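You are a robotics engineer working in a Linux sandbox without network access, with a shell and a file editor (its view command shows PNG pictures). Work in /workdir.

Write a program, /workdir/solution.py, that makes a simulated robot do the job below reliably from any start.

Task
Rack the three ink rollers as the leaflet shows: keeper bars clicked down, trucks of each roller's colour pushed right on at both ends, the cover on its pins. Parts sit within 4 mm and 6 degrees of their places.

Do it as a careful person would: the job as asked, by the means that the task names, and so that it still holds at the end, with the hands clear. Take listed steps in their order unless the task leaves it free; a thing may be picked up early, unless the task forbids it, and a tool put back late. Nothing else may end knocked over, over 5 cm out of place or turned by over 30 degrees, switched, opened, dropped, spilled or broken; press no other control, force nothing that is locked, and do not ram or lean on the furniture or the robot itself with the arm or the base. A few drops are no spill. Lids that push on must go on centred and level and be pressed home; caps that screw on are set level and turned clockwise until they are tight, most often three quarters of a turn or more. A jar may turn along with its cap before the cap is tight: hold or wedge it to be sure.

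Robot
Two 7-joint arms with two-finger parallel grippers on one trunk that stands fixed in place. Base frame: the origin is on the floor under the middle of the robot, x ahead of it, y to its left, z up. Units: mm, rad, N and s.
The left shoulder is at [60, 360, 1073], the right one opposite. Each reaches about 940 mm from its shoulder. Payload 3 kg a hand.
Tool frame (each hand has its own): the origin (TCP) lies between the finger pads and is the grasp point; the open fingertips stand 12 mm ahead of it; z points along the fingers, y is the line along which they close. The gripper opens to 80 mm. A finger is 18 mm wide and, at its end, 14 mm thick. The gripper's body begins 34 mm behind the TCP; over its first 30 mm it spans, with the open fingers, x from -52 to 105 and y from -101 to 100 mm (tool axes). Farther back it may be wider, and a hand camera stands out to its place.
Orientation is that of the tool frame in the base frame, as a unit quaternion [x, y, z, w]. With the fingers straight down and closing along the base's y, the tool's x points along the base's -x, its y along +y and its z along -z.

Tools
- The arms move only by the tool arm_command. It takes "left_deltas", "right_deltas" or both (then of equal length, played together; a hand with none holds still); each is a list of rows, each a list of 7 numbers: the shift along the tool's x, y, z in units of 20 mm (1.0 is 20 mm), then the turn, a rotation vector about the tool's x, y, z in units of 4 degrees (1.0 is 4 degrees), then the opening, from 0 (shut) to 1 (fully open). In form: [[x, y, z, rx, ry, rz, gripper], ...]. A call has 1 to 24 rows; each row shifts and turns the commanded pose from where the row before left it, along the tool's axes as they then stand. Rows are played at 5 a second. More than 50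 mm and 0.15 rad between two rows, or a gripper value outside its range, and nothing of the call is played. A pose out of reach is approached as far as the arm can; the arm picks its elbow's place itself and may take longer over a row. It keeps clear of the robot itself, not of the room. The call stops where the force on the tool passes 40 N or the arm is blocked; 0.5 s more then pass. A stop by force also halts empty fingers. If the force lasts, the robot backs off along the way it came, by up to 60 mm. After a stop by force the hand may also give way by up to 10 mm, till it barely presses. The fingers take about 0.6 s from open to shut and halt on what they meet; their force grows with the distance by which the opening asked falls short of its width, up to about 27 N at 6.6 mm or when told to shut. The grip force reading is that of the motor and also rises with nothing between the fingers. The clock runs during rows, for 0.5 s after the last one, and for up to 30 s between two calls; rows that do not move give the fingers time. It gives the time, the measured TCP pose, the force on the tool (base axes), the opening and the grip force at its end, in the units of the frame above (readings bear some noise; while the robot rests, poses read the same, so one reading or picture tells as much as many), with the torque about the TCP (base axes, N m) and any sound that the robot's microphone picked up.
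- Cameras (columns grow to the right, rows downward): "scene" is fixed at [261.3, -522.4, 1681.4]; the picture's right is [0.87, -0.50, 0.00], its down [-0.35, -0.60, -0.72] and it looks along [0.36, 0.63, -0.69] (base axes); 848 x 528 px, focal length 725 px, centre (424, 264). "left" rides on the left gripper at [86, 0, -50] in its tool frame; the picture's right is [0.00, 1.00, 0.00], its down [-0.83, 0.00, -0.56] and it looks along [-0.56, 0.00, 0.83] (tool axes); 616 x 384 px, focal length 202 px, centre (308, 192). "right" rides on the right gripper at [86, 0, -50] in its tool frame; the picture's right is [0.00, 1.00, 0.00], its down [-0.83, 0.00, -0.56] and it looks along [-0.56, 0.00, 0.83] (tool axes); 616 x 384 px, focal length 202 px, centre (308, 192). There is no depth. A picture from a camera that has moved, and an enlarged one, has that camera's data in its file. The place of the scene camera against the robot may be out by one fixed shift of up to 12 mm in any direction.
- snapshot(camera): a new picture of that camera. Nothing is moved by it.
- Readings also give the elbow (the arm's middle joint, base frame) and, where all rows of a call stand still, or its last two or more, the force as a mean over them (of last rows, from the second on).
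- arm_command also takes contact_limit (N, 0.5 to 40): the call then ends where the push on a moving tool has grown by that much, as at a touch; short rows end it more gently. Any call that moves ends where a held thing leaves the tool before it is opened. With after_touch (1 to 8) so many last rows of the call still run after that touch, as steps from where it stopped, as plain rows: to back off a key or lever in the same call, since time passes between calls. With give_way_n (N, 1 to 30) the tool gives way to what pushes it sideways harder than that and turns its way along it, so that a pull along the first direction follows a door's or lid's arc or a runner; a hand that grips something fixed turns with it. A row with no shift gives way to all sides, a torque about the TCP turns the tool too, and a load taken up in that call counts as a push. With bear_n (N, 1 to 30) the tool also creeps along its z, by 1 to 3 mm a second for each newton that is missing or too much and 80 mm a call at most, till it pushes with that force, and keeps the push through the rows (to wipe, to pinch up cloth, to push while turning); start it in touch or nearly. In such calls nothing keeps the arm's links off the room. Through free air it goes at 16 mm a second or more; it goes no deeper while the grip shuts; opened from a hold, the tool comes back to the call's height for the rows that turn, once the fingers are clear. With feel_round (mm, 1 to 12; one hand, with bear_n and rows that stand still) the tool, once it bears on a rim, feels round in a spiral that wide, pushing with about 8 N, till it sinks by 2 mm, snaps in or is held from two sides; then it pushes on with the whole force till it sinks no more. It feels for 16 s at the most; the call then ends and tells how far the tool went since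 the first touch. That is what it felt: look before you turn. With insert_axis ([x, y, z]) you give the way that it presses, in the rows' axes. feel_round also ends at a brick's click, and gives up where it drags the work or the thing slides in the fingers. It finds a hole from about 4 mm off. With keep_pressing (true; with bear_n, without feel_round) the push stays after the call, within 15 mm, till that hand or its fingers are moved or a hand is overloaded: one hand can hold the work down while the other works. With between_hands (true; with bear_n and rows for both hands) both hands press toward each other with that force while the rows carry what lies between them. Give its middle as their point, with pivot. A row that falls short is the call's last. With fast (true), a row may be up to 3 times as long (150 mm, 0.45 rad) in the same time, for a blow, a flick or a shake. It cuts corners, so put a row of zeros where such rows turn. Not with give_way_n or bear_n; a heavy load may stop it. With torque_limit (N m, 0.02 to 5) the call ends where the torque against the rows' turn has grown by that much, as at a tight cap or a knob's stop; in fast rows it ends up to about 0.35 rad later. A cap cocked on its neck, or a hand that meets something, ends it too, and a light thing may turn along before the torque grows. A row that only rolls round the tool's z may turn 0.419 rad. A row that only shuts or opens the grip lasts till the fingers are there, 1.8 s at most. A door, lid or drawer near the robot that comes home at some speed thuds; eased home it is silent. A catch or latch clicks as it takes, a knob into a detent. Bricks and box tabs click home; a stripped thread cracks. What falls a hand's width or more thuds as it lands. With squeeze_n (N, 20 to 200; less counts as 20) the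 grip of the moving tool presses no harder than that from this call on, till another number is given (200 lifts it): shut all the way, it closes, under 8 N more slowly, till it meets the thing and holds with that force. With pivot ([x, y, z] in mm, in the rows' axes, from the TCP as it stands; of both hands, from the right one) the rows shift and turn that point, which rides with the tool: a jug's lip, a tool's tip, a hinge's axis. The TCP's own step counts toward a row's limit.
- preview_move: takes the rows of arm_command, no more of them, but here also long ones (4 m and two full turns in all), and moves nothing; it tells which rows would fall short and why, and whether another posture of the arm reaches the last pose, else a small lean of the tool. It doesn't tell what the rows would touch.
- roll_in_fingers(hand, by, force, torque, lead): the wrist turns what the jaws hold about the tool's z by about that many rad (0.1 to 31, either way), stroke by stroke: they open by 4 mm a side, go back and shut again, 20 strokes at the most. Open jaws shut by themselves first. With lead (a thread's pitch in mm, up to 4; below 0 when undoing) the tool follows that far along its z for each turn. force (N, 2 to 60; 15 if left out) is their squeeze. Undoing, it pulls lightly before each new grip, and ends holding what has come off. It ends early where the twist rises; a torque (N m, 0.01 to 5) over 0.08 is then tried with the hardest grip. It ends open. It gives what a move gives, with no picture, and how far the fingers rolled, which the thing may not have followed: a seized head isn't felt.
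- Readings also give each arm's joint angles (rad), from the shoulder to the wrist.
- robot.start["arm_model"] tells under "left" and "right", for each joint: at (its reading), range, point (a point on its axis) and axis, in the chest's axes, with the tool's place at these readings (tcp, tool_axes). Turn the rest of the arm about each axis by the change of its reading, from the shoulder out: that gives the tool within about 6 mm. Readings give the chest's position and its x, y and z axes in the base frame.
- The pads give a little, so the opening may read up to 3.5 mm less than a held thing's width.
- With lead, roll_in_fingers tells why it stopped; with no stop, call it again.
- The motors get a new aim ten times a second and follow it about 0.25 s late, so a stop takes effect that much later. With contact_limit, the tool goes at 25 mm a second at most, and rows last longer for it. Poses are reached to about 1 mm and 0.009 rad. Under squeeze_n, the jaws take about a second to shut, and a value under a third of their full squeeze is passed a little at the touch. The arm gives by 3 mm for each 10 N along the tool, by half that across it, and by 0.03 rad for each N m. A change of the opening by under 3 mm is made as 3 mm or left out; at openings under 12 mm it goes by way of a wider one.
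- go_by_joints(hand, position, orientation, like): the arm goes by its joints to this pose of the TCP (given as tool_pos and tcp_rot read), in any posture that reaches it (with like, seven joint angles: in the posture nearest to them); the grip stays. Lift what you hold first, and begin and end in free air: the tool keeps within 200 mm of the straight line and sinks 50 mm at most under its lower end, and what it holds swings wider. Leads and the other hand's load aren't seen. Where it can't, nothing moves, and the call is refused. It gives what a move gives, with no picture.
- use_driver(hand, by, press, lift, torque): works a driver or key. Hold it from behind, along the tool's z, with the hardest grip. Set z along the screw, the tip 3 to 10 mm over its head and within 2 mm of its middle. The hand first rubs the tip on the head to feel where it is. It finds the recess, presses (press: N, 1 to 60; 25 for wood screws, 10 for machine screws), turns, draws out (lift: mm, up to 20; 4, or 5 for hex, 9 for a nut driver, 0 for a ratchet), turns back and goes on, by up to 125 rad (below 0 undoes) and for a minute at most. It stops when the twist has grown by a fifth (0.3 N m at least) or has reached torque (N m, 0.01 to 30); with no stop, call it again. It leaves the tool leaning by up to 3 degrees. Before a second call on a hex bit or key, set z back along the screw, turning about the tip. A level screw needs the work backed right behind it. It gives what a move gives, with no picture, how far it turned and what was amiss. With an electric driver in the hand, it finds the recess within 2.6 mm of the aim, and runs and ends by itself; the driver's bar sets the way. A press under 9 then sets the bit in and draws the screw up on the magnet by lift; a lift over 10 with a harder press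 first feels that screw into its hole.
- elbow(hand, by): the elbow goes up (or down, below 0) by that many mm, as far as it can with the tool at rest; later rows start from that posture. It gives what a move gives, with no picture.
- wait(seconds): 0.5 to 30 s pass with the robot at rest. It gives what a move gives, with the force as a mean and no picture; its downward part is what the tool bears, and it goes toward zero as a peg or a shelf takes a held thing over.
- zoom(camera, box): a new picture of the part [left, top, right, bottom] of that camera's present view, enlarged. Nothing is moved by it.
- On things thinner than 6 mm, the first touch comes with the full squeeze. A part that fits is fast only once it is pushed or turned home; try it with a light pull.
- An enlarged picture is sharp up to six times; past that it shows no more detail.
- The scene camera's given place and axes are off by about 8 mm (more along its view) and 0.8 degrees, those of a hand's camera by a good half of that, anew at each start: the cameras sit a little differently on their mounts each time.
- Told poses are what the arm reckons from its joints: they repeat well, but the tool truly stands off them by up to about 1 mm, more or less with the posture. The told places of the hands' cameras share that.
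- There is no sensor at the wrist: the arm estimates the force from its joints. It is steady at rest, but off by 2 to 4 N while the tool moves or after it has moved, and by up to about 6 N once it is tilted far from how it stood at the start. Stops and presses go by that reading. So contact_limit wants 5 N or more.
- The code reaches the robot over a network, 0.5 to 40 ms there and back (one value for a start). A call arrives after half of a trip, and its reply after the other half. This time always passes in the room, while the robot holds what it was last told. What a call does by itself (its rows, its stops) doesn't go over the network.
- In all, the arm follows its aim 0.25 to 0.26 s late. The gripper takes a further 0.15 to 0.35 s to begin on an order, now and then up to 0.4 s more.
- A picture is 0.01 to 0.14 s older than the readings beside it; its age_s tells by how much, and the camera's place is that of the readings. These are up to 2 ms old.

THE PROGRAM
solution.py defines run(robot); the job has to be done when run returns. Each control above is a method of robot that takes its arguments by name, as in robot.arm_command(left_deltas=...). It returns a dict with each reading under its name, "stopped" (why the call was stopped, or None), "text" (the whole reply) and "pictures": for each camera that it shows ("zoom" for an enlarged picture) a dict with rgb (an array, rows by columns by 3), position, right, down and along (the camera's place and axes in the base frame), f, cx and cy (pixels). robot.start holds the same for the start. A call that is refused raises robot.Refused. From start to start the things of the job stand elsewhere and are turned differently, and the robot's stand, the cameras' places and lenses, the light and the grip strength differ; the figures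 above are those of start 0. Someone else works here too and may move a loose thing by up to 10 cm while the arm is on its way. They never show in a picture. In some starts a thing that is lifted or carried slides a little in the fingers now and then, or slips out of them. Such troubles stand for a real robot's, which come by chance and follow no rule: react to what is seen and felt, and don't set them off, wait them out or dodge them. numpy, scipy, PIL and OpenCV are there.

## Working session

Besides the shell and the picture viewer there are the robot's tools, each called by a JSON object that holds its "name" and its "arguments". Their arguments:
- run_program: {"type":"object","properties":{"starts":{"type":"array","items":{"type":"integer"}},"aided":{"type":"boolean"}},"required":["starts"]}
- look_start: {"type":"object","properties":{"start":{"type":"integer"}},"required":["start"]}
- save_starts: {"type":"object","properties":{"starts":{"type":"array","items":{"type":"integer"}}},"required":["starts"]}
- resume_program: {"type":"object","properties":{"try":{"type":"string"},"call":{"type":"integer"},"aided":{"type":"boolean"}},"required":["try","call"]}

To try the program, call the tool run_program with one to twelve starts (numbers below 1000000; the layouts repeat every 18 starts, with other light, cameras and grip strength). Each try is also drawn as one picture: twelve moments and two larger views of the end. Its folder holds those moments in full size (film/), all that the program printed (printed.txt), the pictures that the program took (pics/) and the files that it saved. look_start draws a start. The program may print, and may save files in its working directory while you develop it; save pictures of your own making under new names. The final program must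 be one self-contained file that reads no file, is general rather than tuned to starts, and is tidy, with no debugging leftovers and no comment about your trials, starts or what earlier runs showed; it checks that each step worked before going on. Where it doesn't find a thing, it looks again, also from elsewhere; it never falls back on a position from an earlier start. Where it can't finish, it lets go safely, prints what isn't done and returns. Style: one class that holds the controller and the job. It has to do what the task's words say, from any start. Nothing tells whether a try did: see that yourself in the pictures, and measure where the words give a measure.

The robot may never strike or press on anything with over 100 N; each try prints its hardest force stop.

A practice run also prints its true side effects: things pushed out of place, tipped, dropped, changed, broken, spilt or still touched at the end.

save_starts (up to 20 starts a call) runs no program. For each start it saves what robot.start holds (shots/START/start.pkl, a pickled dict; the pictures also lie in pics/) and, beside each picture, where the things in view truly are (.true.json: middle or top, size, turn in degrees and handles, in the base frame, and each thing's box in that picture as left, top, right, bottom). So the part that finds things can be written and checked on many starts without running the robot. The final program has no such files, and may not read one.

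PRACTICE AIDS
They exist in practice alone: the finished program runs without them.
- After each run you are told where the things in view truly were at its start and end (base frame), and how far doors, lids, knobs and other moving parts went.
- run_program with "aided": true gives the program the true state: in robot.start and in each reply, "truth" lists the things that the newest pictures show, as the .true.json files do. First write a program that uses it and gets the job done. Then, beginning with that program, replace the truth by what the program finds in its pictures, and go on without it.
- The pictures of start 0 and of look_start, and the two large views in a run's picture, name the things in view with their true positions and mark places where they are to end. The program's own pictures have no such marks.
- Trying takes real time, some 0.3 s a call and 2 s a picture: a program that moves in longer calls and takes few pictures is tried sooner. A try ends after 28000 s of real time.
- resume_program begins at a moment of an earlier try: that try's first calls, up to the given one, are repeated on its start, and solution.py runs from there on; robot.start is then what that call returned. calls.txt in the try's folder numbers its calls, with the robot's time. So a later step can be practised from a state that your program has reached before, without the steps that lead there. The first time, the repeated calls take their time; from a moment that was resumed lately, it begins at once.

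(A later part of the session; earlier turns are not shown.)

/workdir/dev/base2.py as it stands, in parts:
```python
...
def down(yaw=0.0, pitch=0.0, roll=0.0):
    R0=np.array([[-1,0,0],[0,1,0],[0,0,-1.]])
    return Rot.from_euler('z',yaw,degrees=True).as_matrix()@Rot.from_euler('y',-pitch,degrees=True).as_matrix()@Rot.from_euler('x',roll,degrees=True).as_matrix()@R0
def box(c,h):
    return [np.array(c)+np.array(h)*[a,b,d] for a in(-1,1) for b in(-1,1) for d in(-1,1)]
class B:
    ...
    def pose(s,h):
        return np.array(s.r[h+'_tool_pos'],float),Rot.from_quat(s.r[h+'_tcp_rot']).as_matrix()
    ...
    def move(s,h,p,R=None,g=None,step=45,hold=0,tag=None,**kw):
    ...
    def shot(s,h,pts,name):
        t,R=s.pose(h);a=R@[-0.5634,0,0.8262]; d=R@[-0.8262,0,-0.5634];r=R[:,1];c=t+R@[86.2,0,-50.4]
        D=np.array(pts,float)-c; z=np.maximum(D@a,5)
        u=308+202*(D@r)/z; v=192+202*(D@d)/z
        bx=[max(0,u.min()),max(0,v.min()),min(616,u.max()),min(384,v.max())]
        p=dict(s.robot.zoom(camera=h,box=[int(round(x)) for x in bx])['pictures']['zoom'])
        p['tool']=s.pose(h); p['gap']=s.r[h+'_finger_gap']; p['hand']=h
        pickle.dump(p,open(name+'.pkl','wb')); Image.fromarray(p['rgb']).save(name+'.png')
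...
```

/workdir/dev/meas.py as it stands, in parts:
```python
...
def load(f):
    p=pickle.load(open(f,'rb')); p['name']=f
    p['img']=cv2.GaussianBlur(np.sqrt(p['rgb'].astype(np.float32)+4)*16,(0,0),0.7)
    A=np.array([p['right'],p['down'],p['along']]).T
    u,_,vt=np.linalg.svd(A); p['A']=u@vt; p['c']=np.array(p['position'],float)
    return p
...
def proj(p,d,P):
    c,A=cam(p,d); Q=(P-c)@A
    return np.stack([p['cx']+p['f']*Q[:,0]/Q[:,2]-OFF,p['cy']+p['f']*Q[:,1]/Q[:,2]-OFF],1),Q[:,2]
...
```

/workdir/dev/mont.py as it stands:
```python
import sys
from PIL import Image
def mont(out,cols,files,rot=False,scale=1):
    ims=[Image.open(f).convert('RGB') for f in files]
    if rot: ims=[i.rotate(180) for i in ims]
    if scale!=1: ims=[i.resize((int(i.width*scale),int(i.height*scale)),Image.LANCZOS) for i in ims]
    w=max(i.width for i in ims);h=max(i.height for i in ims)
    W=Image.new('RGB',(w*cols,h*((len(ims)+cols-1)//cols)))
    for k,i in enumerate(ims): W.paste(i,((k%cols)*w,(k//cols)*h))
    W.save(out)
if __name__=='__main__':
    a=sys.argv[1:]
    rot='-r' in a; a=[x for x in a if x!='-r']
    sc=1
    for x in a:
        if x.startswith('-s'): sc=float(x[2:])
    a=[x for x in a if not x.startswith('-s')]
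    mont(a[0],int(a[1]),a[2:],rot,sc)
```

{"name": "resume_program", "arguments": {"try": "009_start8", "call": 177}}

```text
start 8: the program ran to its end; ended at 283 s after 40 calls; force stops 0; side effects: none; picture: runs/010_start8/film.png
truly, at the start (base frame, mm): black ink roller middle [647.0, 434.0, 773.0], turned 0.0 degrees; black roller truck middle [705.0, 6.0, 766.0], turned 114.0 degrees; black roller truck middle [774.0, -115.0, 766.0], turned -90.0 degrees; red ink roller middle [647.0, 374.0, 773.0], turned 0.0 degrees; red roller truck middle [721.0, -115.0, 766.0], turned -90.0 degrees; red roller truck middle [774.0, -165.0, 766.0], turned -90.0 degrees; blue ink roller middle [647.0, 494.0, 773.0], turned 0.0 degrees; blue roller truck middle [721.0, -165.0, 766.0], turned -90.0 degrees; blue roller truck middle [758.0, 20.0, 766.0], turned 73.0 degrees; dust cover middle [592.0, -120.0, 774.0], turned -90.0 degrees; keeper bar middle [732.0, 160.0, 762.0], turned 0.0 degrees; keeper bar middle [777.0, 160.0, 762.0], turned 0.0 degrees; roller rack middle [602.0, 160.0, 789.0], turned -90.0 degrees; roller board middle [647.0, 160.0, 757.0], turned -90.0 degrees; roller leaflet middle [918.0, 168.0, 873.0], turned -90.0 degrees
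truly, at the end (base frame, mm): black ink roller middle [547.0, 161.0, 808.0], turned -90.0 degrees; black roller truck middle [708.0, 8.0, 766.0], turned 114.0 degrees; black roller truck middle [775.0, -114.0, 766.0], turned -90.0 degrees; red ink roller middle [602.0, 161.0, 808.0], turned -90.0 degrees; red roller truck middle [602.0, 64.0, 807.0], turned -90.0 degrees; red roller truck middle [775.0, -164.0, 766.0], turned -90.0 degrees; blue ink roller middle [659.0, 161.0, 808.0], turned -90.0 degrees; blue roller truck middle [722.0, -164.0, 766.0], turned -90.0 degrees; blue roller truck middle [761.0, 20.0, 766.0], turned 73.0 degrees; dust cover middle [603.0, 161.0, 844.0], turned -90.0 degrees; keeper bar middle [603.0, 78.0, 829.0], turned 90.0 degrees; keeper bar middle [602.0, 245.0, 829.0], turned 90.0 degrees; roller rack middle [603.0, 161.0, 789.0], turned -90.0 degrees; roller board middle [647.0, 161.0, 757.0], turned -90.0 degrees; roller leaflet middle [918.0, 168.0, 873.0], turned -90.0 degrees
6.6
[0.6, -0.3, 0.2] [601.4, 261.4, 812.5]
push at [602.9  57.8 812. ] err [ 0.3 -4.2 -0.1] F [-4.1, -24.2, 4.9] M [0.0, 0.26, 0.18] gap 26.6
[0.2, -0.6, 0.3] [601.4, 261.4, 812.5]
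push at [603.1  58.1 812.2] err [ 0.5 -5.4  0.1] F [-4.9, -25.8, 5.4] M [-0.15, 0.29, 0.2] gap 26.6
[0.5, 0.8, 0.4] [601.4, 261.6, 812.5]
push at [603.2  58.5 812.1] err [ 0.6 -6.5  0. ] F [-4.5, -27.9, 5.7] M [-0.2, 0.29, 0.2] gap 26.6
[0.6, 2.2, 0.3] [601.5, 261.9, 812.5]
push at [603.2  60.4 811.7] err [ 0.6 -6.1 -0.4] F [-3.1, -28.7, 3.7] M [-0.01, 0.12, 0.18] gap 26.6
[1.1, 2.8, 0.2] [601.6, 262.0, 812.5]
relax at [603.2  60.5 811.7] err [0.  1.1 0. ] F [1.0, -12.0, 1.2] M [-0.28, 0.08, 0.03] gap 26.6
pull at [603.2  60.5 811.7] err [0.  3.1 0. ] F [1.7, -7.5, 0.1] M [-0.2, 0.06, -0.01] gap 26.6
pull at [603.   60.4 811.7] err [-0.2  5.   0. ] F [2.9, -4.5, -1.0] M [-0.13, 0.0, -0.1] gap 26.6
pull at [602.4  59.9 811.9] err [-0.8  6.5  0.2] F [1.9, 0.6, -0.9] M [-0.04, 0.11, -0.09] gap 26.6
pull at [602.1  57.8 811.8] err [-1.1  6.4  0.1] F [1.9, 1.4, -0.7] M [-0.16, 0.33, -0.09] gap 26.6
   ! 247.6 {'stopped': "stopped in row 4 (right hand): the force on the tool changed by as much as was asked; the commanded pose now lies on the row's line, as far along as the tool got", 'stopped in row 4 (right hand)': "the force on the tool changed by as much as was asked; the commanded pose now lies on the row's line, as far along as the tool got"}
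again at [602.9  60.3 812.4] err [-0.3 -3.1  0.7] F [2.3, 0.4, -2.0] M [-0.26, 0.32, 0.02] gap 26.6
grip 0.48 38.9 0.0 [2.2, 1.3, -2.0]
fine 4 [0.4 0.  0.4]
at knob at [ 592.3 -119.   779.9] err [ 0.3  1.  -0.1] F [-0.5, -0.4, 0.3] M [0.12, -0.02, 0.26] gap 48.5
grip 0 26.6 44.0 [-0.6, 0.2, 0.0]
lifted at [ 592.7 -119.   889.5] err [ 0.7  1.  -0.5] F [1.1, 0.0, -1.2] M [0.09, 0.29, 0.0] gap 26.6
carried at [602.4 161.8 888.5] err [ 0.4  0.8 -1.5] F [0.1, -1.0, -2.1] M [0.23, 0.11, 0.35] gap 26.6
fine 1 [0.1 0.  0. ]
down at [602.8 161.3 849.9] err [ 0.8 -0.2  1.9] F [-0.6, -1.0, 1.6] M [0.12, -0.08, 0.35] gap 26.6
press at [602.8 161.3 849.9] err [ 0.8 -0.2  3.9] F [-2.6, 0.4, 7.1] M [0.11, 0.0, 0.36] gap 26.6
press at [602.8 161.3 849.9] err [ 0.8 -0.2  5.9] F [-4.4, 1.2, 11.9] M [0.12, 0.04, 0.37] gap 26.6
press at [602.8 161.3 849.8] err [ 0.8 -0.2  7.8] F [-3.7, 2.6, 16.1] M [0.13, 0.11, 0.35] gap 26.6
press at [602.9 161.3 849.8] err [ 0.9 -0.2  9.8] F [-5.0, 3.5, 20.6] M [0.11, 0.16, 0.35] gap 26.6
grip 0.6 47.7 0.0 [-0.9, -0.3, -0.2]
```

```bash
cd /workdir; cat dev/base2.py > solution.py; cat >> solution.py <<'E'
def run(robot):
    b=B(robot);L='left';Rr='right'
    b.move(Rr,[480,-150,1100],down(90,50))
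    for k,yaw in enumerate((0,90)):
        b.move(L,[480,300,950],down(yaw),g=.4,hold=2)
        b.shot(Rr,box([480,300,1070],[130,30,150]),f'hand{k}')
        pickle.dump(b.pose(L),open(f'L{k}.pkl','wb'))
E
```

```text
(no output)
```

{"name": "run_program", "arguments": {"starts": [8]}}

```text
start 8: the program ran to its end; ended at 8 s after 5 calls; force stops 0; side effects: none; picture: runs/011_start8/film.png
truly, at the start (base frame, mm): black ink roller middle [647.0, 434.0, 773.0], turned 0.0 degrees; black roller truck middle [705.0, 6.0, 766.0], turned 114.0 degrees; black roller truck middle [774.0, -115.0, 766.0], turned -90.0 degrees; red ink roller middle [647.0, 374.0, 773.0], turned 0.0 degrees; red roller truck middle [721.0, -115.0, 766.0], turned -90.0 degrees; red roller truck middle [774.0, -165.0, 766.0], turned -90.0 degrees; blue ink roller middle [647.0, 494.0, 773.0], turned 0.0 degrees; blue roller truck middle [721.0, -165.0, 766.0], turned -90.0 degrees; blue roller truck middle [758.0, 20.0, 766.0], turned 73.0 degrees; dust cover middle [592.0, -120.0, 774.0], turned -90.0 degrees; keeper bar middle [732.0, 160.0, 762.0], turned 0.0 degrees; keeper bar middle [777.0, 160.0, 762.0], turned 0.0 degrees; roller rack middle [602.0, 160.0, 789.0], turned -90.0 degrees; roller board middle [647.0, 160.0, 757.0], turned -90.0 degrees; roller leaflet middle [918.0, 168.0, 873.0], turned -90.0 degrees
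truly, at the end (base frame, mm): black ink roller middle [647.0, 434.0, 773.0], turned 0.0 degrees; black roller truck middle [705.0, 6.0, 766.0], turned 114.0 degrees; black roller truck middle [774.0, -115.0, 766.0], turned -90.0 degrees; red ink roller middle [647.0, 374.0, 773.0], turned 0.0 degrees; red roller truck middle [721.0, -115.0, 766.0], turned -90.0 degrees; red roller truck middle [774.0, -165.0, 766.0], turned -90.0 degrees; blue ink roller middle [647.0, 494.0, 773.0], turned 0.0 degrees; blue roller truck middle [721.0, -165.0, 766.0], turned -90.0 degrees; blue roller truck middle [758.0, 20.0, 766.0], turned 73.0 degrees; dust cover middle [592.0, -120.0, 774.0], turned -90.0 degrees; keeper bar middle [732.0, 160.0, 762.0], turned 0.0 degrees; keeper bar middle [777.0, 160.0, 762.0], turned 0.0 degrees; roller rack middle [602.0, 160.0, 789.0], turned -90.0 degrees; roller board middle [647.0, 160.0, 757.0], turned -90.0 degrees
```

```bash
cd /workdir; ls; ls dev runs; cat dev/base2.py; cat dev/meas.py
```

```text
dev
pics
runs
shots
solution.py
start0
tmp
dev:
base.py
base2.py
m1.py
m2.py
m3.py
m4.py
m5.py
m6.py
meas.py
mont.py

runs:
002_start8
003_start8
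004_start8
005_start8
006_start8
007_start8
008_start8
009_start8
010_start8
011_start8
import numpy as np, cv2, pickle
from scipy.spatial.transform import Rotation as Rot
from PIL import Image
def down(yaw=0.0, pitch=0.0, roll=0.0):
    R0=np.array([[-1,0,0],[0,1,0],[0,0,-1.]])
    return Rot.from_euler('z',yaw,degrees=True).as_matrix()@Rot.from_euler('y',-pitch,degrees=True).as_matrix()@Rot.from_euler('x',roll,degrees=True).as_matrix()@R0
def box(c,h):
    return [np.array(c)+np.array(h)*[a,b,d] for a in(-1,1) for b in(-1,1) for d in(-1,1)]
class B:
    def __init__(s,robot):
        s.robot=robot; s.r=robot.start; s.g={h:(1.0 if s.r[h+'_finger_force']<5 else 0.) for h in('left','right')}; s.cmd={h:s.pose(h) for h in s.g}
    def pose(s,h):
        return np.array(s.r[h+'_tool_pos'],float),Rot.from_quat(s.r[h+'_tcp_rot']).as_matrix()
    def call(s,h,rows,**kw):
        s.r=s.robot.arm_command(**{h+'_deltas':rows},**kw)
        extra={k:v for k,v in s.r.items() if not k.startswith(('left','right','chest','time','text','pictures')) and v}
        if extra: print('   !',s.r['time_s'],extra)
    def move(s,h,p,R=None,g=None,step=45,hold=0,tag=None,**kw):
        if g is not None: s.g[h]=g
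        p0,R0=s.cmd[h]
        if R is None: R=R0
        p=np.array(p,float); rv=Rot.from_matrix(R0.T@R).as_rotvec()
        n=max(1,int(np.ceil(max(np.linalg.norm(p-p0)/step,np.linalg.norm(rv)/0.14))))
        rows=[];Rc=R0
        for i in range(n):
            rows.append(list(Rc.T@((p-p0)/n)/20)+list(np.degrees(rv/n)/4)+[s.g[h]]); Rc=Rc@Rot.from_rotvec(rv/n).as_matrix()
        rows+=[[0]*6+[s.g[h]]]*hold
        s.cmd[h]=(p,R)
        for i in range(0,len(rows),24):
            s.call(h,rows[i:i+24],**kw)
            if s.r['stopped']: s.cmd[h]=s.pose(h);break
        if tag: print(tag,'at',s.pose(h)[0],'err',np.round(s.pose(h)[0]-p,1),'F',s.r[h+'_force'],'M',s.r[h+'_moment'],'gap',s.r[h+'_finger_gap'])
    def fine(s,h,p,R=None,tol=.5):
        s.move(h,p,R,hold=1)
        for i in range(5):
            e=np.array(p)-s.pose(h)[0]
            if abs(e).max()<tol:break
            s.move(h,s.cmd[h][0]+e*.7,hold=1)
        print('fine',i,np.round(np.array(p)-s.pose(h)[0],1))
        s.cmd[h]=(s.pose(h)[0],s.cmd[h][1])
    def grip(s,h,g,n=2,**kw):
        s.g[h]=g; s.call(h,[[0,0,0,0,0,0,g]]*n,**kw)
        print('grip',g,s.r[h+'_finger_gap'],s.r[h+'_finger_force'],s.r[h+'_force'])
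    def shot(s,h,pts,name):
        t,R=s.pose(h);a=R@[-0.5634,0,0.8262]; d=R@[-0.8262,0,-0.5634];r=R[:,1];c=t+R@[86.2,0,-50.4]
        D=np.array(pts,float)-c; z=np.maximum(D@a,5)
        u=308+202*(D@r)/z; v=192+202*(D@d)/z
        bx=[max(0,u.min()),max(0,v.min()),min(616,u.max()),min(384,v.max())]
        p=dict(s.robot.zoom(camera=h,box=[int(round(x)) for x in bx])['pictures']['zoom'])
        p['tool']=s.pose(h); p['gap']=s.r[h+'_finger_gap']; p['hand']=h
        pickle.dump(p,open(name+'.pkl','wb')); Image.fromarray(p['rgb']).save(name+'.png')
    def inhand(s,h,name,half=(40,40,25)):
        t,R=s.pose(h); s.shot(h,[t+R@q for q in box([0,0,5],half)],name)
    def scene(s,P,half,name):
        if not hasattr(s,'sc'): s.sc=s.robot.snapshot(camera='scene')['pictures']['scene']
        p=s.sc;d=np.array(P)-p['position']; z=d@p['along'];u=p['cx']+p['f']*(d@p['right'])/z; v=p['cy']+p['f']*(d@p['down'])/z;w=p['f']*half/z
        Image.fromarray(s.robot.zoom(camera='scene',box=[int(max(0,u-w)),int(max(0,v-w*.62)),int(min(848,u+w)),int(min(528,v+w*.62))])['pictures']['zoom']['rgb']).save(name+'.png')
import numpy as np, cv2, pickle, glob
from scipy.spatial.transform import Rotation as Rot
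from scipy.optimize import least_squares
def load(f):
    p=pickle.load(open(f,'rb')); p['name']=f
    p['img']=cv2.GaussianBlur(np.sqrt(p['rgb'].astype(np.float32)+4)*16,(0,0),0.7)
    A=np.array([p['right'],p['down'],p['along']]).T
    u,_,vt=np.linalg.svd(A); p['A']=u@vt; p['c']=np.array(p['position'],float)
    return p
def cam(p,d):
    return p['c']+p['A']@d[:3], p['A']@Rot.from_rotvec(d[3:6]).as_matrix()
def proj(p,d,P):
    c,A=cam(p,d); Q=(P-c)@A
    return np.stack([p['cx']+p['f']*Q[:,0]/Q[:,2]-OFF,p['cy']+p['f']*Q[:,1]/Q[:,2]-OFF],1),Q[:,2]
OFF=0.5
def seg(a,b,n=8,m=0.12):
    a=np.array(a,float);b=np.array(b,float)
    t=np.linspace(m,1-m,n)[:,None]
    return a+(b-a)*t,np.tile((b-a)/max(1e-9,np.linalg.norm(b-a)),(n,1))
def basis(ax):
    ax=np.array(ax,float);ax/=np.linalg.norm(ax);u=np.cross(ax,[0.3,0.5,0.8]);u/=np.linalg.norm(u);return ax,u,np.cross(ax,u)
def ring(c,ax,r,n=24):
    ax,u,v=basis(ax);t=np.linspace(0,2*np.pi,n,endpoint=False)[:,None]
    return np.array(c,float)+r*(u*np.cos(t)+v*np.sin(t)),-u*np.sin(t)+v*np.cos(t)
def limbs(a,b,r,eye,n=6,r2=None):
    a=np.array(a,float);b=np.array(b,float);ax=(b-a)/np.linalg.norm(b-a)
    e=eye-a;e=e-ax*(e@ax);D=np.linalg.norm(e);e/=D;s=np.cross(ax,e);k=min(1,r/D);out=[]
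    r2=r if r2 is None else r2
    for sg in(-1,1):
        o=(e*k+sg*s*np.sqrt(1-k*k));out.append(seg(a+o*r,b+o*r2,n))
    return out
def boxedges(lo,hi,n=8):
    out=[]
    for i in range(3):
        j,k=(i+1)%3,(i+2)%3
        for u in(lo[j],hi[j]):
            for v in(lo[k],hi[k]):
                a=np.zeros(3);a[j]=u;a[k]=v;a[i]=lo[i];b=a.copy();b[i]=hi[i];out.append(seg(a,b,n))
    return out
def hidden(P,eye,solids,eps=0.35):
    h=np.zeros(len(P),bool);D=eye-P
    for s in solids:
        if s[0]=='b':
            lo=np.array(s[1])+eps;hi=np.array(s[2])-eps
            Dn=np.where(abs(D)<1e-9,1e-9,D);t0=(lo-P)/Dn;t1=(hi-P)/Dn
            a=np.minimum(t0,t1).max(1);b=np.maximum(t0,t1).min(1);h|=(np.maximum(a,0)<np.minimum(b,1))
        else:
            p0=np.array(s[1],float);p1=np.array(s[2],float);L=np.linalg.norm(p1-p0);ax=(p1-p0)/L;r=s[3]-eps*.5
            o=P-p0;oa=o@ax;da=D@ax;da=np.where(abs(da)<1e-9,1e-9,da);op=o-oa[:,None]*ax;dp=D-da[:,None]*ax
            A=(dp*dp).sum(1)+1e-12;B=(op*dp).sum(1);C=(op*op).sum(1)-r*r;q=B*B-A*C;sq=np.sqrt(np.maximum(q,0))
            ta=(eps-oa)/da;tb=(L-eps-oa)/da
            a=np.maximum((-B-sq)/A,np.minimum(ta,tb));b=np.minimum((-B+sq)/A,np.maximum(ta,tb));h|=(q>0)&(np.maximum(a,0)<np.minimum(b,1))
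    return h
def fingers_hide(p,P,eye):
    t,R=p['tool'];g=p['gap']/2
    S=[('b',(-12,g-2,-12),(12,g+18,14)),('b',(-12,-g-18,-12),(12,-g+2,14)),('b',(-14,g,-50),(14,g+30,-10)),('b',(-14,-g-30,-50),(14,-g,-10))]
    return hidden((P-t)@R,(eye-t)@R,S)
def search(img,uv,n,R,sig):
    s=np.arange(-R,R+.01,.5);t=np.stack([-n[:,1],n[:,0]],1);prof=0
    for k in(-2,0,2):
        X=(uv[:,None,:]+k*t[:,None,:]+s[None,:,None]*n[:,None,:]).astype(np.float32)
        prof=prof+cv2.remap(img,X[...,0],X[...,1],cv2.INTER_LINEAR,borderMode=cv2.BORDER_REPLICATE)/3
    g=np.linalg.norm(prof[:,2:]-prof[:,:-2],axis=2);s=s[1:-1]
    pk=(g[:,1:-1]>=g[:,:-2])&(g[:,1:-1]>g[:,2:])
    sc=np.where(pk,np.minimum(g[:,1:-1],14)*np.exp(-.5*(s[1:-1]/sig)**2),0);j=sc.argmax(1)+1;i=np.arange(len(j))
    a,b,c=g[i,j-1],g[i,j],g[i,j+1];off=s[j]+.25*(a-c)/np.minimum(a-2*b+c,-1e-6)
    return off,np.where(sc.max(1)>0,b,0)
def fit(views,model,par,free,prior={},sched=(12,8,5,3,2,1.5),draw=None,usefingers=True,verbose=True):
    """model(par,view,eye)->(P,T,hiddenmask); par dict has cam deltas d0..d5"""
    par=dict(par);par0=dict(par)
    getd=lambda q,v:np.array([q.get(v['hand'][0]+str(i),0) for i in range(6)])*[1,1,1,.01,.01,.01]
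    for sig in sched:
        obs=[]
        for v in views:
            d=getd(par,v);eye,_=cam(v,d);P,T,h=model(par,v,eye)
            if usefingers:h=h|fingers_hide(v,P,eye)
            uv,z=proj(v,d,P);t=proj(v,d,P+T*.1)[0]-uv;t/=np.linalg.norm(t,axis=1)[:,None]+1e-12;n=np.stack([-t[:,1],t[:,0]],1)
            ok=~h&(z>10)&(uv[:,0]>4)&(uv[:,0]<611)&(uv[:,1]>4)&(uv[:,1]<379)
            idx=np.where(ok)[0]
            if not len(idx):continue
            off,g=search(v['img'],uv[idx],n[idx],int(2.5*sig+2),sig);k=g>2.5
            obs.append((v,idx[k],uv[idx][k]+off[k,None]*n[idx][k],n[idx][k],np.sqrt(np.minimum(g[k],14)/14)))
        def res(x,split=False):
            q=dict(par);q.update(zip(free,x));out=[]
            for v,idx,m,n,w in obs:
                d=getd(q,v);P=model(q,v,cam(v,d)[0],False)
                out.append(((proj(v,d,P[idx])[0]-m)*n).sum(1)*w)
            if split:return out
            return np.concatenate(out+[[(q[k]-par0[k])/s for k,s in prior.items()]])
        r=least_squares(res,[par[k] for k in free],loss='cauchy',f_scale=max(.4,sig/4),max_nfev=8)
        par.update(zip(free,r.x))
    if verbose:
        print({k:round(float(par[k]),2) for k in free if not k.startswith('_')})
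        print(' '.join(f"{o[0]['name'].split('/')[-1][:-4]}:{len(e)},{np.median(abs(e)):.2f}" for o,e in zip(obs,res(r.x,True)) if len(e)))
    if draw:
        ims=[]
        for v,idx,m,n,w in obs:
            if draw is not True and not any(x in v['name'] for x in draw):continue
            im=cv2.resize(v['rgb'],None,fx=1.5,fy=1.5);d=getd(par,v);eye=cam(v,d)[0];P,T,h=model(par,v,eye)
            for u in proj(v,d,P[~h])[0]:
                if abs(u).max()<5000:cv2.circle(im,(int((u[0]+.5)*1.5),int((u[1]+.5)*1.5)),1,(0,255,0),-1)
            ims.append(im)
        if len(ims)%2:ims.append(ims[0]*0)
        cv2.imwrite('/workdir/tmp/a.png',np.vstack([np.hstack(ims[i:i+2]) for i in range(0,len(ims),2)])[...,::-1])
    return par
def posed(local):
    def model(q,v,eye,vis=True):
        R=Rot.from_euler('z',q['yaw'],degrees=True).as_matrix();t=np.array([q['x'],q['y'],q['z']])
        t=t+np.array([q.get('_'+v['name'].split('/')[-1][-5]+a,0) for a in 'xyz'])
        e=(eye-t)@R;E,S=local(q,e);P=np.vstack([x[0] for x in E])
        if not vis:return P@R.T+t
        return P@R.T+t,np.vstack([x[1] for x in E])@R.T,hidden(P,e,S)
    return model
def rack(q,e):
    E=[];S=[];L,yi,yo,H,sx,sw,sb,ch,cv,px,py,pr,ph,pt,pr2,bt=[q[k] for k in 'L yi yo H sx sw sb ch cv px py pr ph pt pr2 bt'.split()]
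    S.append(('b',(-L,-yo,0),(L,yo,bt)))
    for sg in(-1,1):
        prof=[(-L,bt),(-L,H)]
        for c in(-sx,0,sx):prof+=[(c-sw-ch,H),(c-sw,H-cv),(c-sw,sb),(c+sw,sb),(c+sw,H-cv),(c+sw+ch,H)]
        prof+=[(L,H),(L,bt)]
        for y in(yi,yo):
            for i,(a,b) in enumerate(zip(prof[:-1],prof[1:])):E.append(seg((a[0],sg*y,a[1]),(b[0],sg*y,b[1]),8 if i%6==1 or i in(0,20) else 3,.2))
        for a in prof[1:-1]:E.append(seg((a[0],sg*yi,a[1]),(a[0],sg*yo,a[1]),3,.25))
        E.append(seg((-L,sg*yi,bt),(L,sg*yi,bt),12));E.append(seg((sg*L,-yi,bt),(sg*L,yi,bt),12))
        ya,yb=sorted((sg*yi,sg*yo));S.append(('b',(-L,ya,0),(L,yb,sb)))
        xs=[-L,-sx-sw,-sx+sw,-sw,sw,sx-sw,sx+sw,L]
        for a,b in zip(xs[::2],xs[1::2]):S+=[('b',(a,ya,0),(b,yb,H-cv)),('b',(a+ch*(a>-L),ya,0),(b-ch*(b<L),yb,H))]
        for x in(-px,px):
            E+=limbs((x,sg*py,H),(x,sg*py,ph),pr,e,3);E.append(ring((x,sg*py,pt),(0,0,1),pr2,8));S.append(('c',(x,sg*py,H-1),(x,sg*py,ph),pr))
    return E,S
```

View /workdir/start0/pics/000_scene.png

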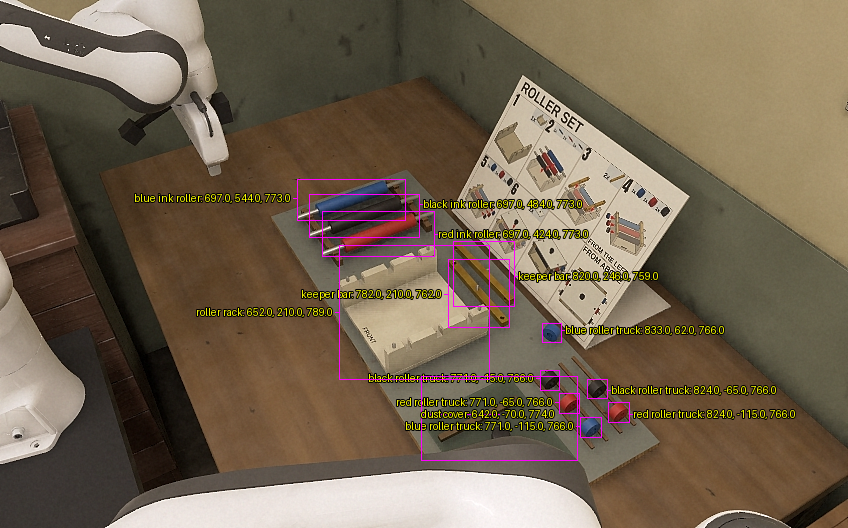

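```bash
cd /workdir; cat solution.py | tail -30; ls runs/011_start8 runs/007_start8; cat runs/011_start8/printed.txt; python dev/mont.py tmp/a.png 2 runs/011_start8/hand0.png runs/011_start8/hand1.png runs/007_start8/leaf0.png runs/007_start8/leaf1.png
```

```text
        for i in range(5):
            e=np.array(p)-s.pose(h)[0]
            if abs(e).max()<tol:break
            s.move(h,s.cmd[h][0]+e*.7,hold=1)
        print('fine',i,np.round(np.array(p)-s.pose(h)[0],1))
        s.cmd[h]=(s.pose(h)[0],s.cmd[h][1])
    def grip(s,h,g,n=2,**kw):
        s.g[h]=g; s.call(h,[[0,0,0,0,0,0,g]]*n,**kw)
        print('grip',g,s.r[h+'_finger_gap'],s.r[h+'_finger_force'],s.r[h+'_force'])
    def shot(s,h,pts,name):
        t,R=s.pose(h);a=R@[-0.5634,0,0.8262]; d=R@[-0.8262,0,-0.5634];r=R[:,1];c=t+R@[86.2,0,-50.4]
        D=np.array(pts,float)-c; z=np.maximum(D@a,5)
        u=308+202*(D@r)/z; v=192+202*(D@d)/z
        bx=[max(0,u.min()),max(0,v.min()),min(616,u.max()),min(384,v.max())]
        p=dict(s.robot.zoom(camera=h,box=[int(round(x)) for x in bx])['pictures']['zoom'])
        p['tool']=s.pose(h); p['gap']=s.r[h+'_finger_gap']; p['hand']=h
        pickle.dump(p,open(name+'.pkl','wb')); Image.fromarray(p['rgb']).save(name+'.png')
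    def inhand(s,h,name,half=(40,40,25)):
        t,R=s.pose(h); s.shot(h,[t+R@q for q in box([0,0,5],half)],name)
    def scene(s,P,half,name):
        if not hasattr(s,'sc'): s.sc=s.robot.snapshot(camera='scene')['pictures']['scene']
        p=s.sc;d=np.array(P)-p['position']; z=d@p['along'];u=p['cx']+p['f']*(d@p['right'])/z; v=p['cy']+p['f']*(d@p['down'])/z;w=p['f']*half/z
        Image.fromarray(s.robot.zoom(camera='scene',box=[int(max(0,u-w)),int(max(0,v-w*.62)),int(min(848,u+w)),int(min(528,v+w*.62))])['pictures']['zoom']['rgb']).save(name+'.png')
def run(robot):
    b=B(robot);L='left';Rr='right'
    b.move(Rr,[480,-150,1100],down(90,50))
    for k,yaw in enumerate((0,90)):
        b.move(L,[480,300,950],down(yaw),g=.4,hold=2)
        b.shot(Rr,box([480,300,1070],[130,30,150]),f'hand{k}')
        pickle.dump(b.pose(L),open(f'L{k}.pkl','wb'))
runs/007_start8:
bar400.pkl
bar400.png
bar440.pkl
bar440.png
barD400.pkl
barD400.png
barD440.pkl
barD440.png
bars.pkl
bars.png
calls.txt
film
film.png
leaf0.pkl
leaf0.png
leaf1.pkl
leaf1.png
pics
pin0.pkl
pin0.png
pin1.pkl
pin1.png
pinb0.pkl
pinb0.png
pinb1.pkl
pinb1.png
printed.txt
racked.pkl
racked.png
rol546.pkl
rol546.png
rol602.pkl
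rol602.png
rol658.pkl
rol658.png
solution.py

runs/011_start8:
L0.pkl
L1.pkl
calls.txt
film
film.png
hand0.pkl
hand0.png
hand1.pkl
hand1.png
pics
printed.txt
solution.py
```

View /workdir/tmp/a.png

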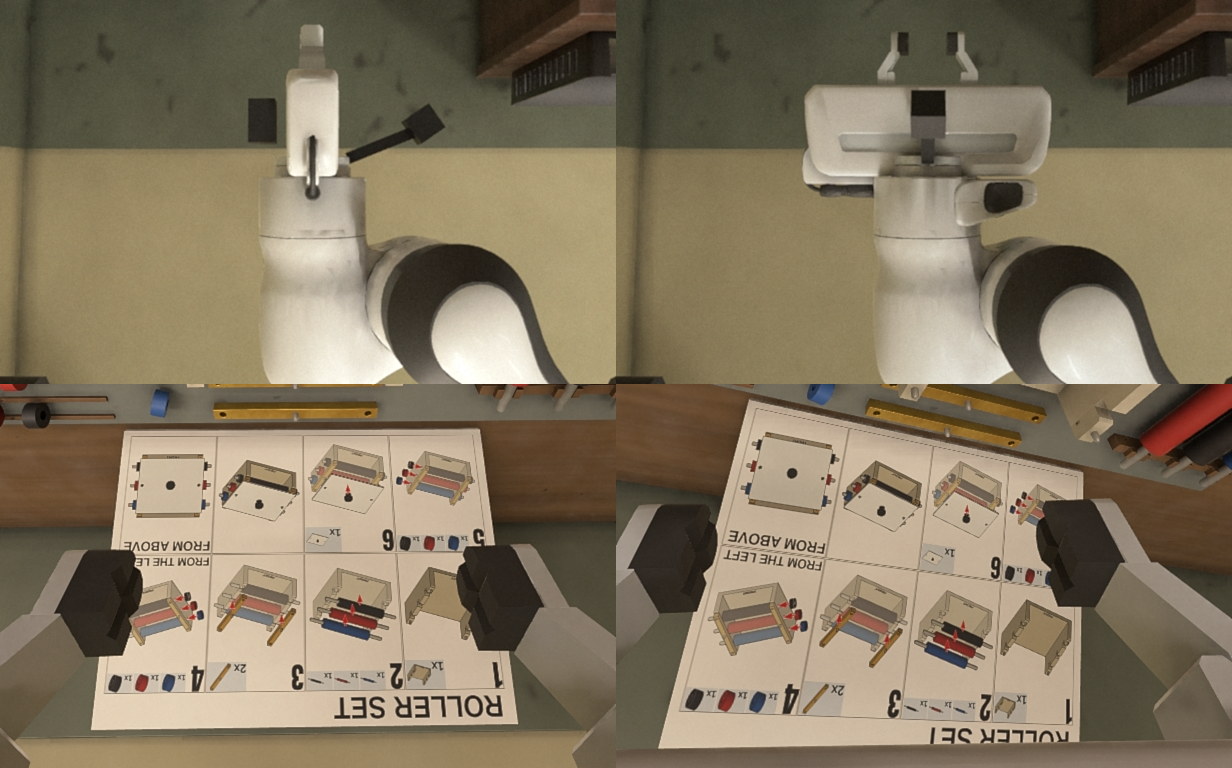

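```bash
cd /workdir; cat > dev/m7.py <<'E'
import sys; sys.path.insert(0,'dev')
from meas import *
outs=[]
for k in(0,1):
    p=load(f'runs/011_start8/hand{k}.pkl'); t,R=pickle.load(open(f'runs/011_start8/L{k}.pkl','rb'))
    s=3
    a=np.arange(-130,130,1/s); z=np.arange(20,-260,-1/s)
    A,Z=np.meshgrid(a,z)
    P=np.zeros(A.shape+(3,)); P[...,k]=A; P[...,2]=Z
    uv,_=proj(p,np.zeros(6),P.reshape(-1,3)@R.T+t)
    im=cv2.remap(p['rgb'],uv[:,0].reshape(A.shape).astype('f4'),uv[:,1].reshape(A.shape).astype('f4'),cv2.INTER_CUBIC)
    for x in range(-120,121,20):
        cv2.line(im,(int((x+130)*s),0),(int((x+130)*s),im.shape[0]),(0,160,255),1); cv2.putText(im,str(x),(int((x+130)*s)+2,12),0,.4,(255,0,0))
    for zz in range(0,-260,-20):
        cv2.line(im,(0,int((20-zz)*s)),(im.shape[1],int((20-zz)*s)),(0,160,255),1); cv2.putText(im,str(zz),(2,int((20-zz)*s)-2),0,.4,(255,0,0))
    outs.append(im); print((p['c']-t)@R)
cv2.imwrite('tmp/a.png',np.hstack(outs)[...,::-1])
E
python dev/m7.py
```

```text
[   2.40517516 -543.09378965 -116.80621035]
[ 543.56451686    1.29355058 -115.92684217]
```

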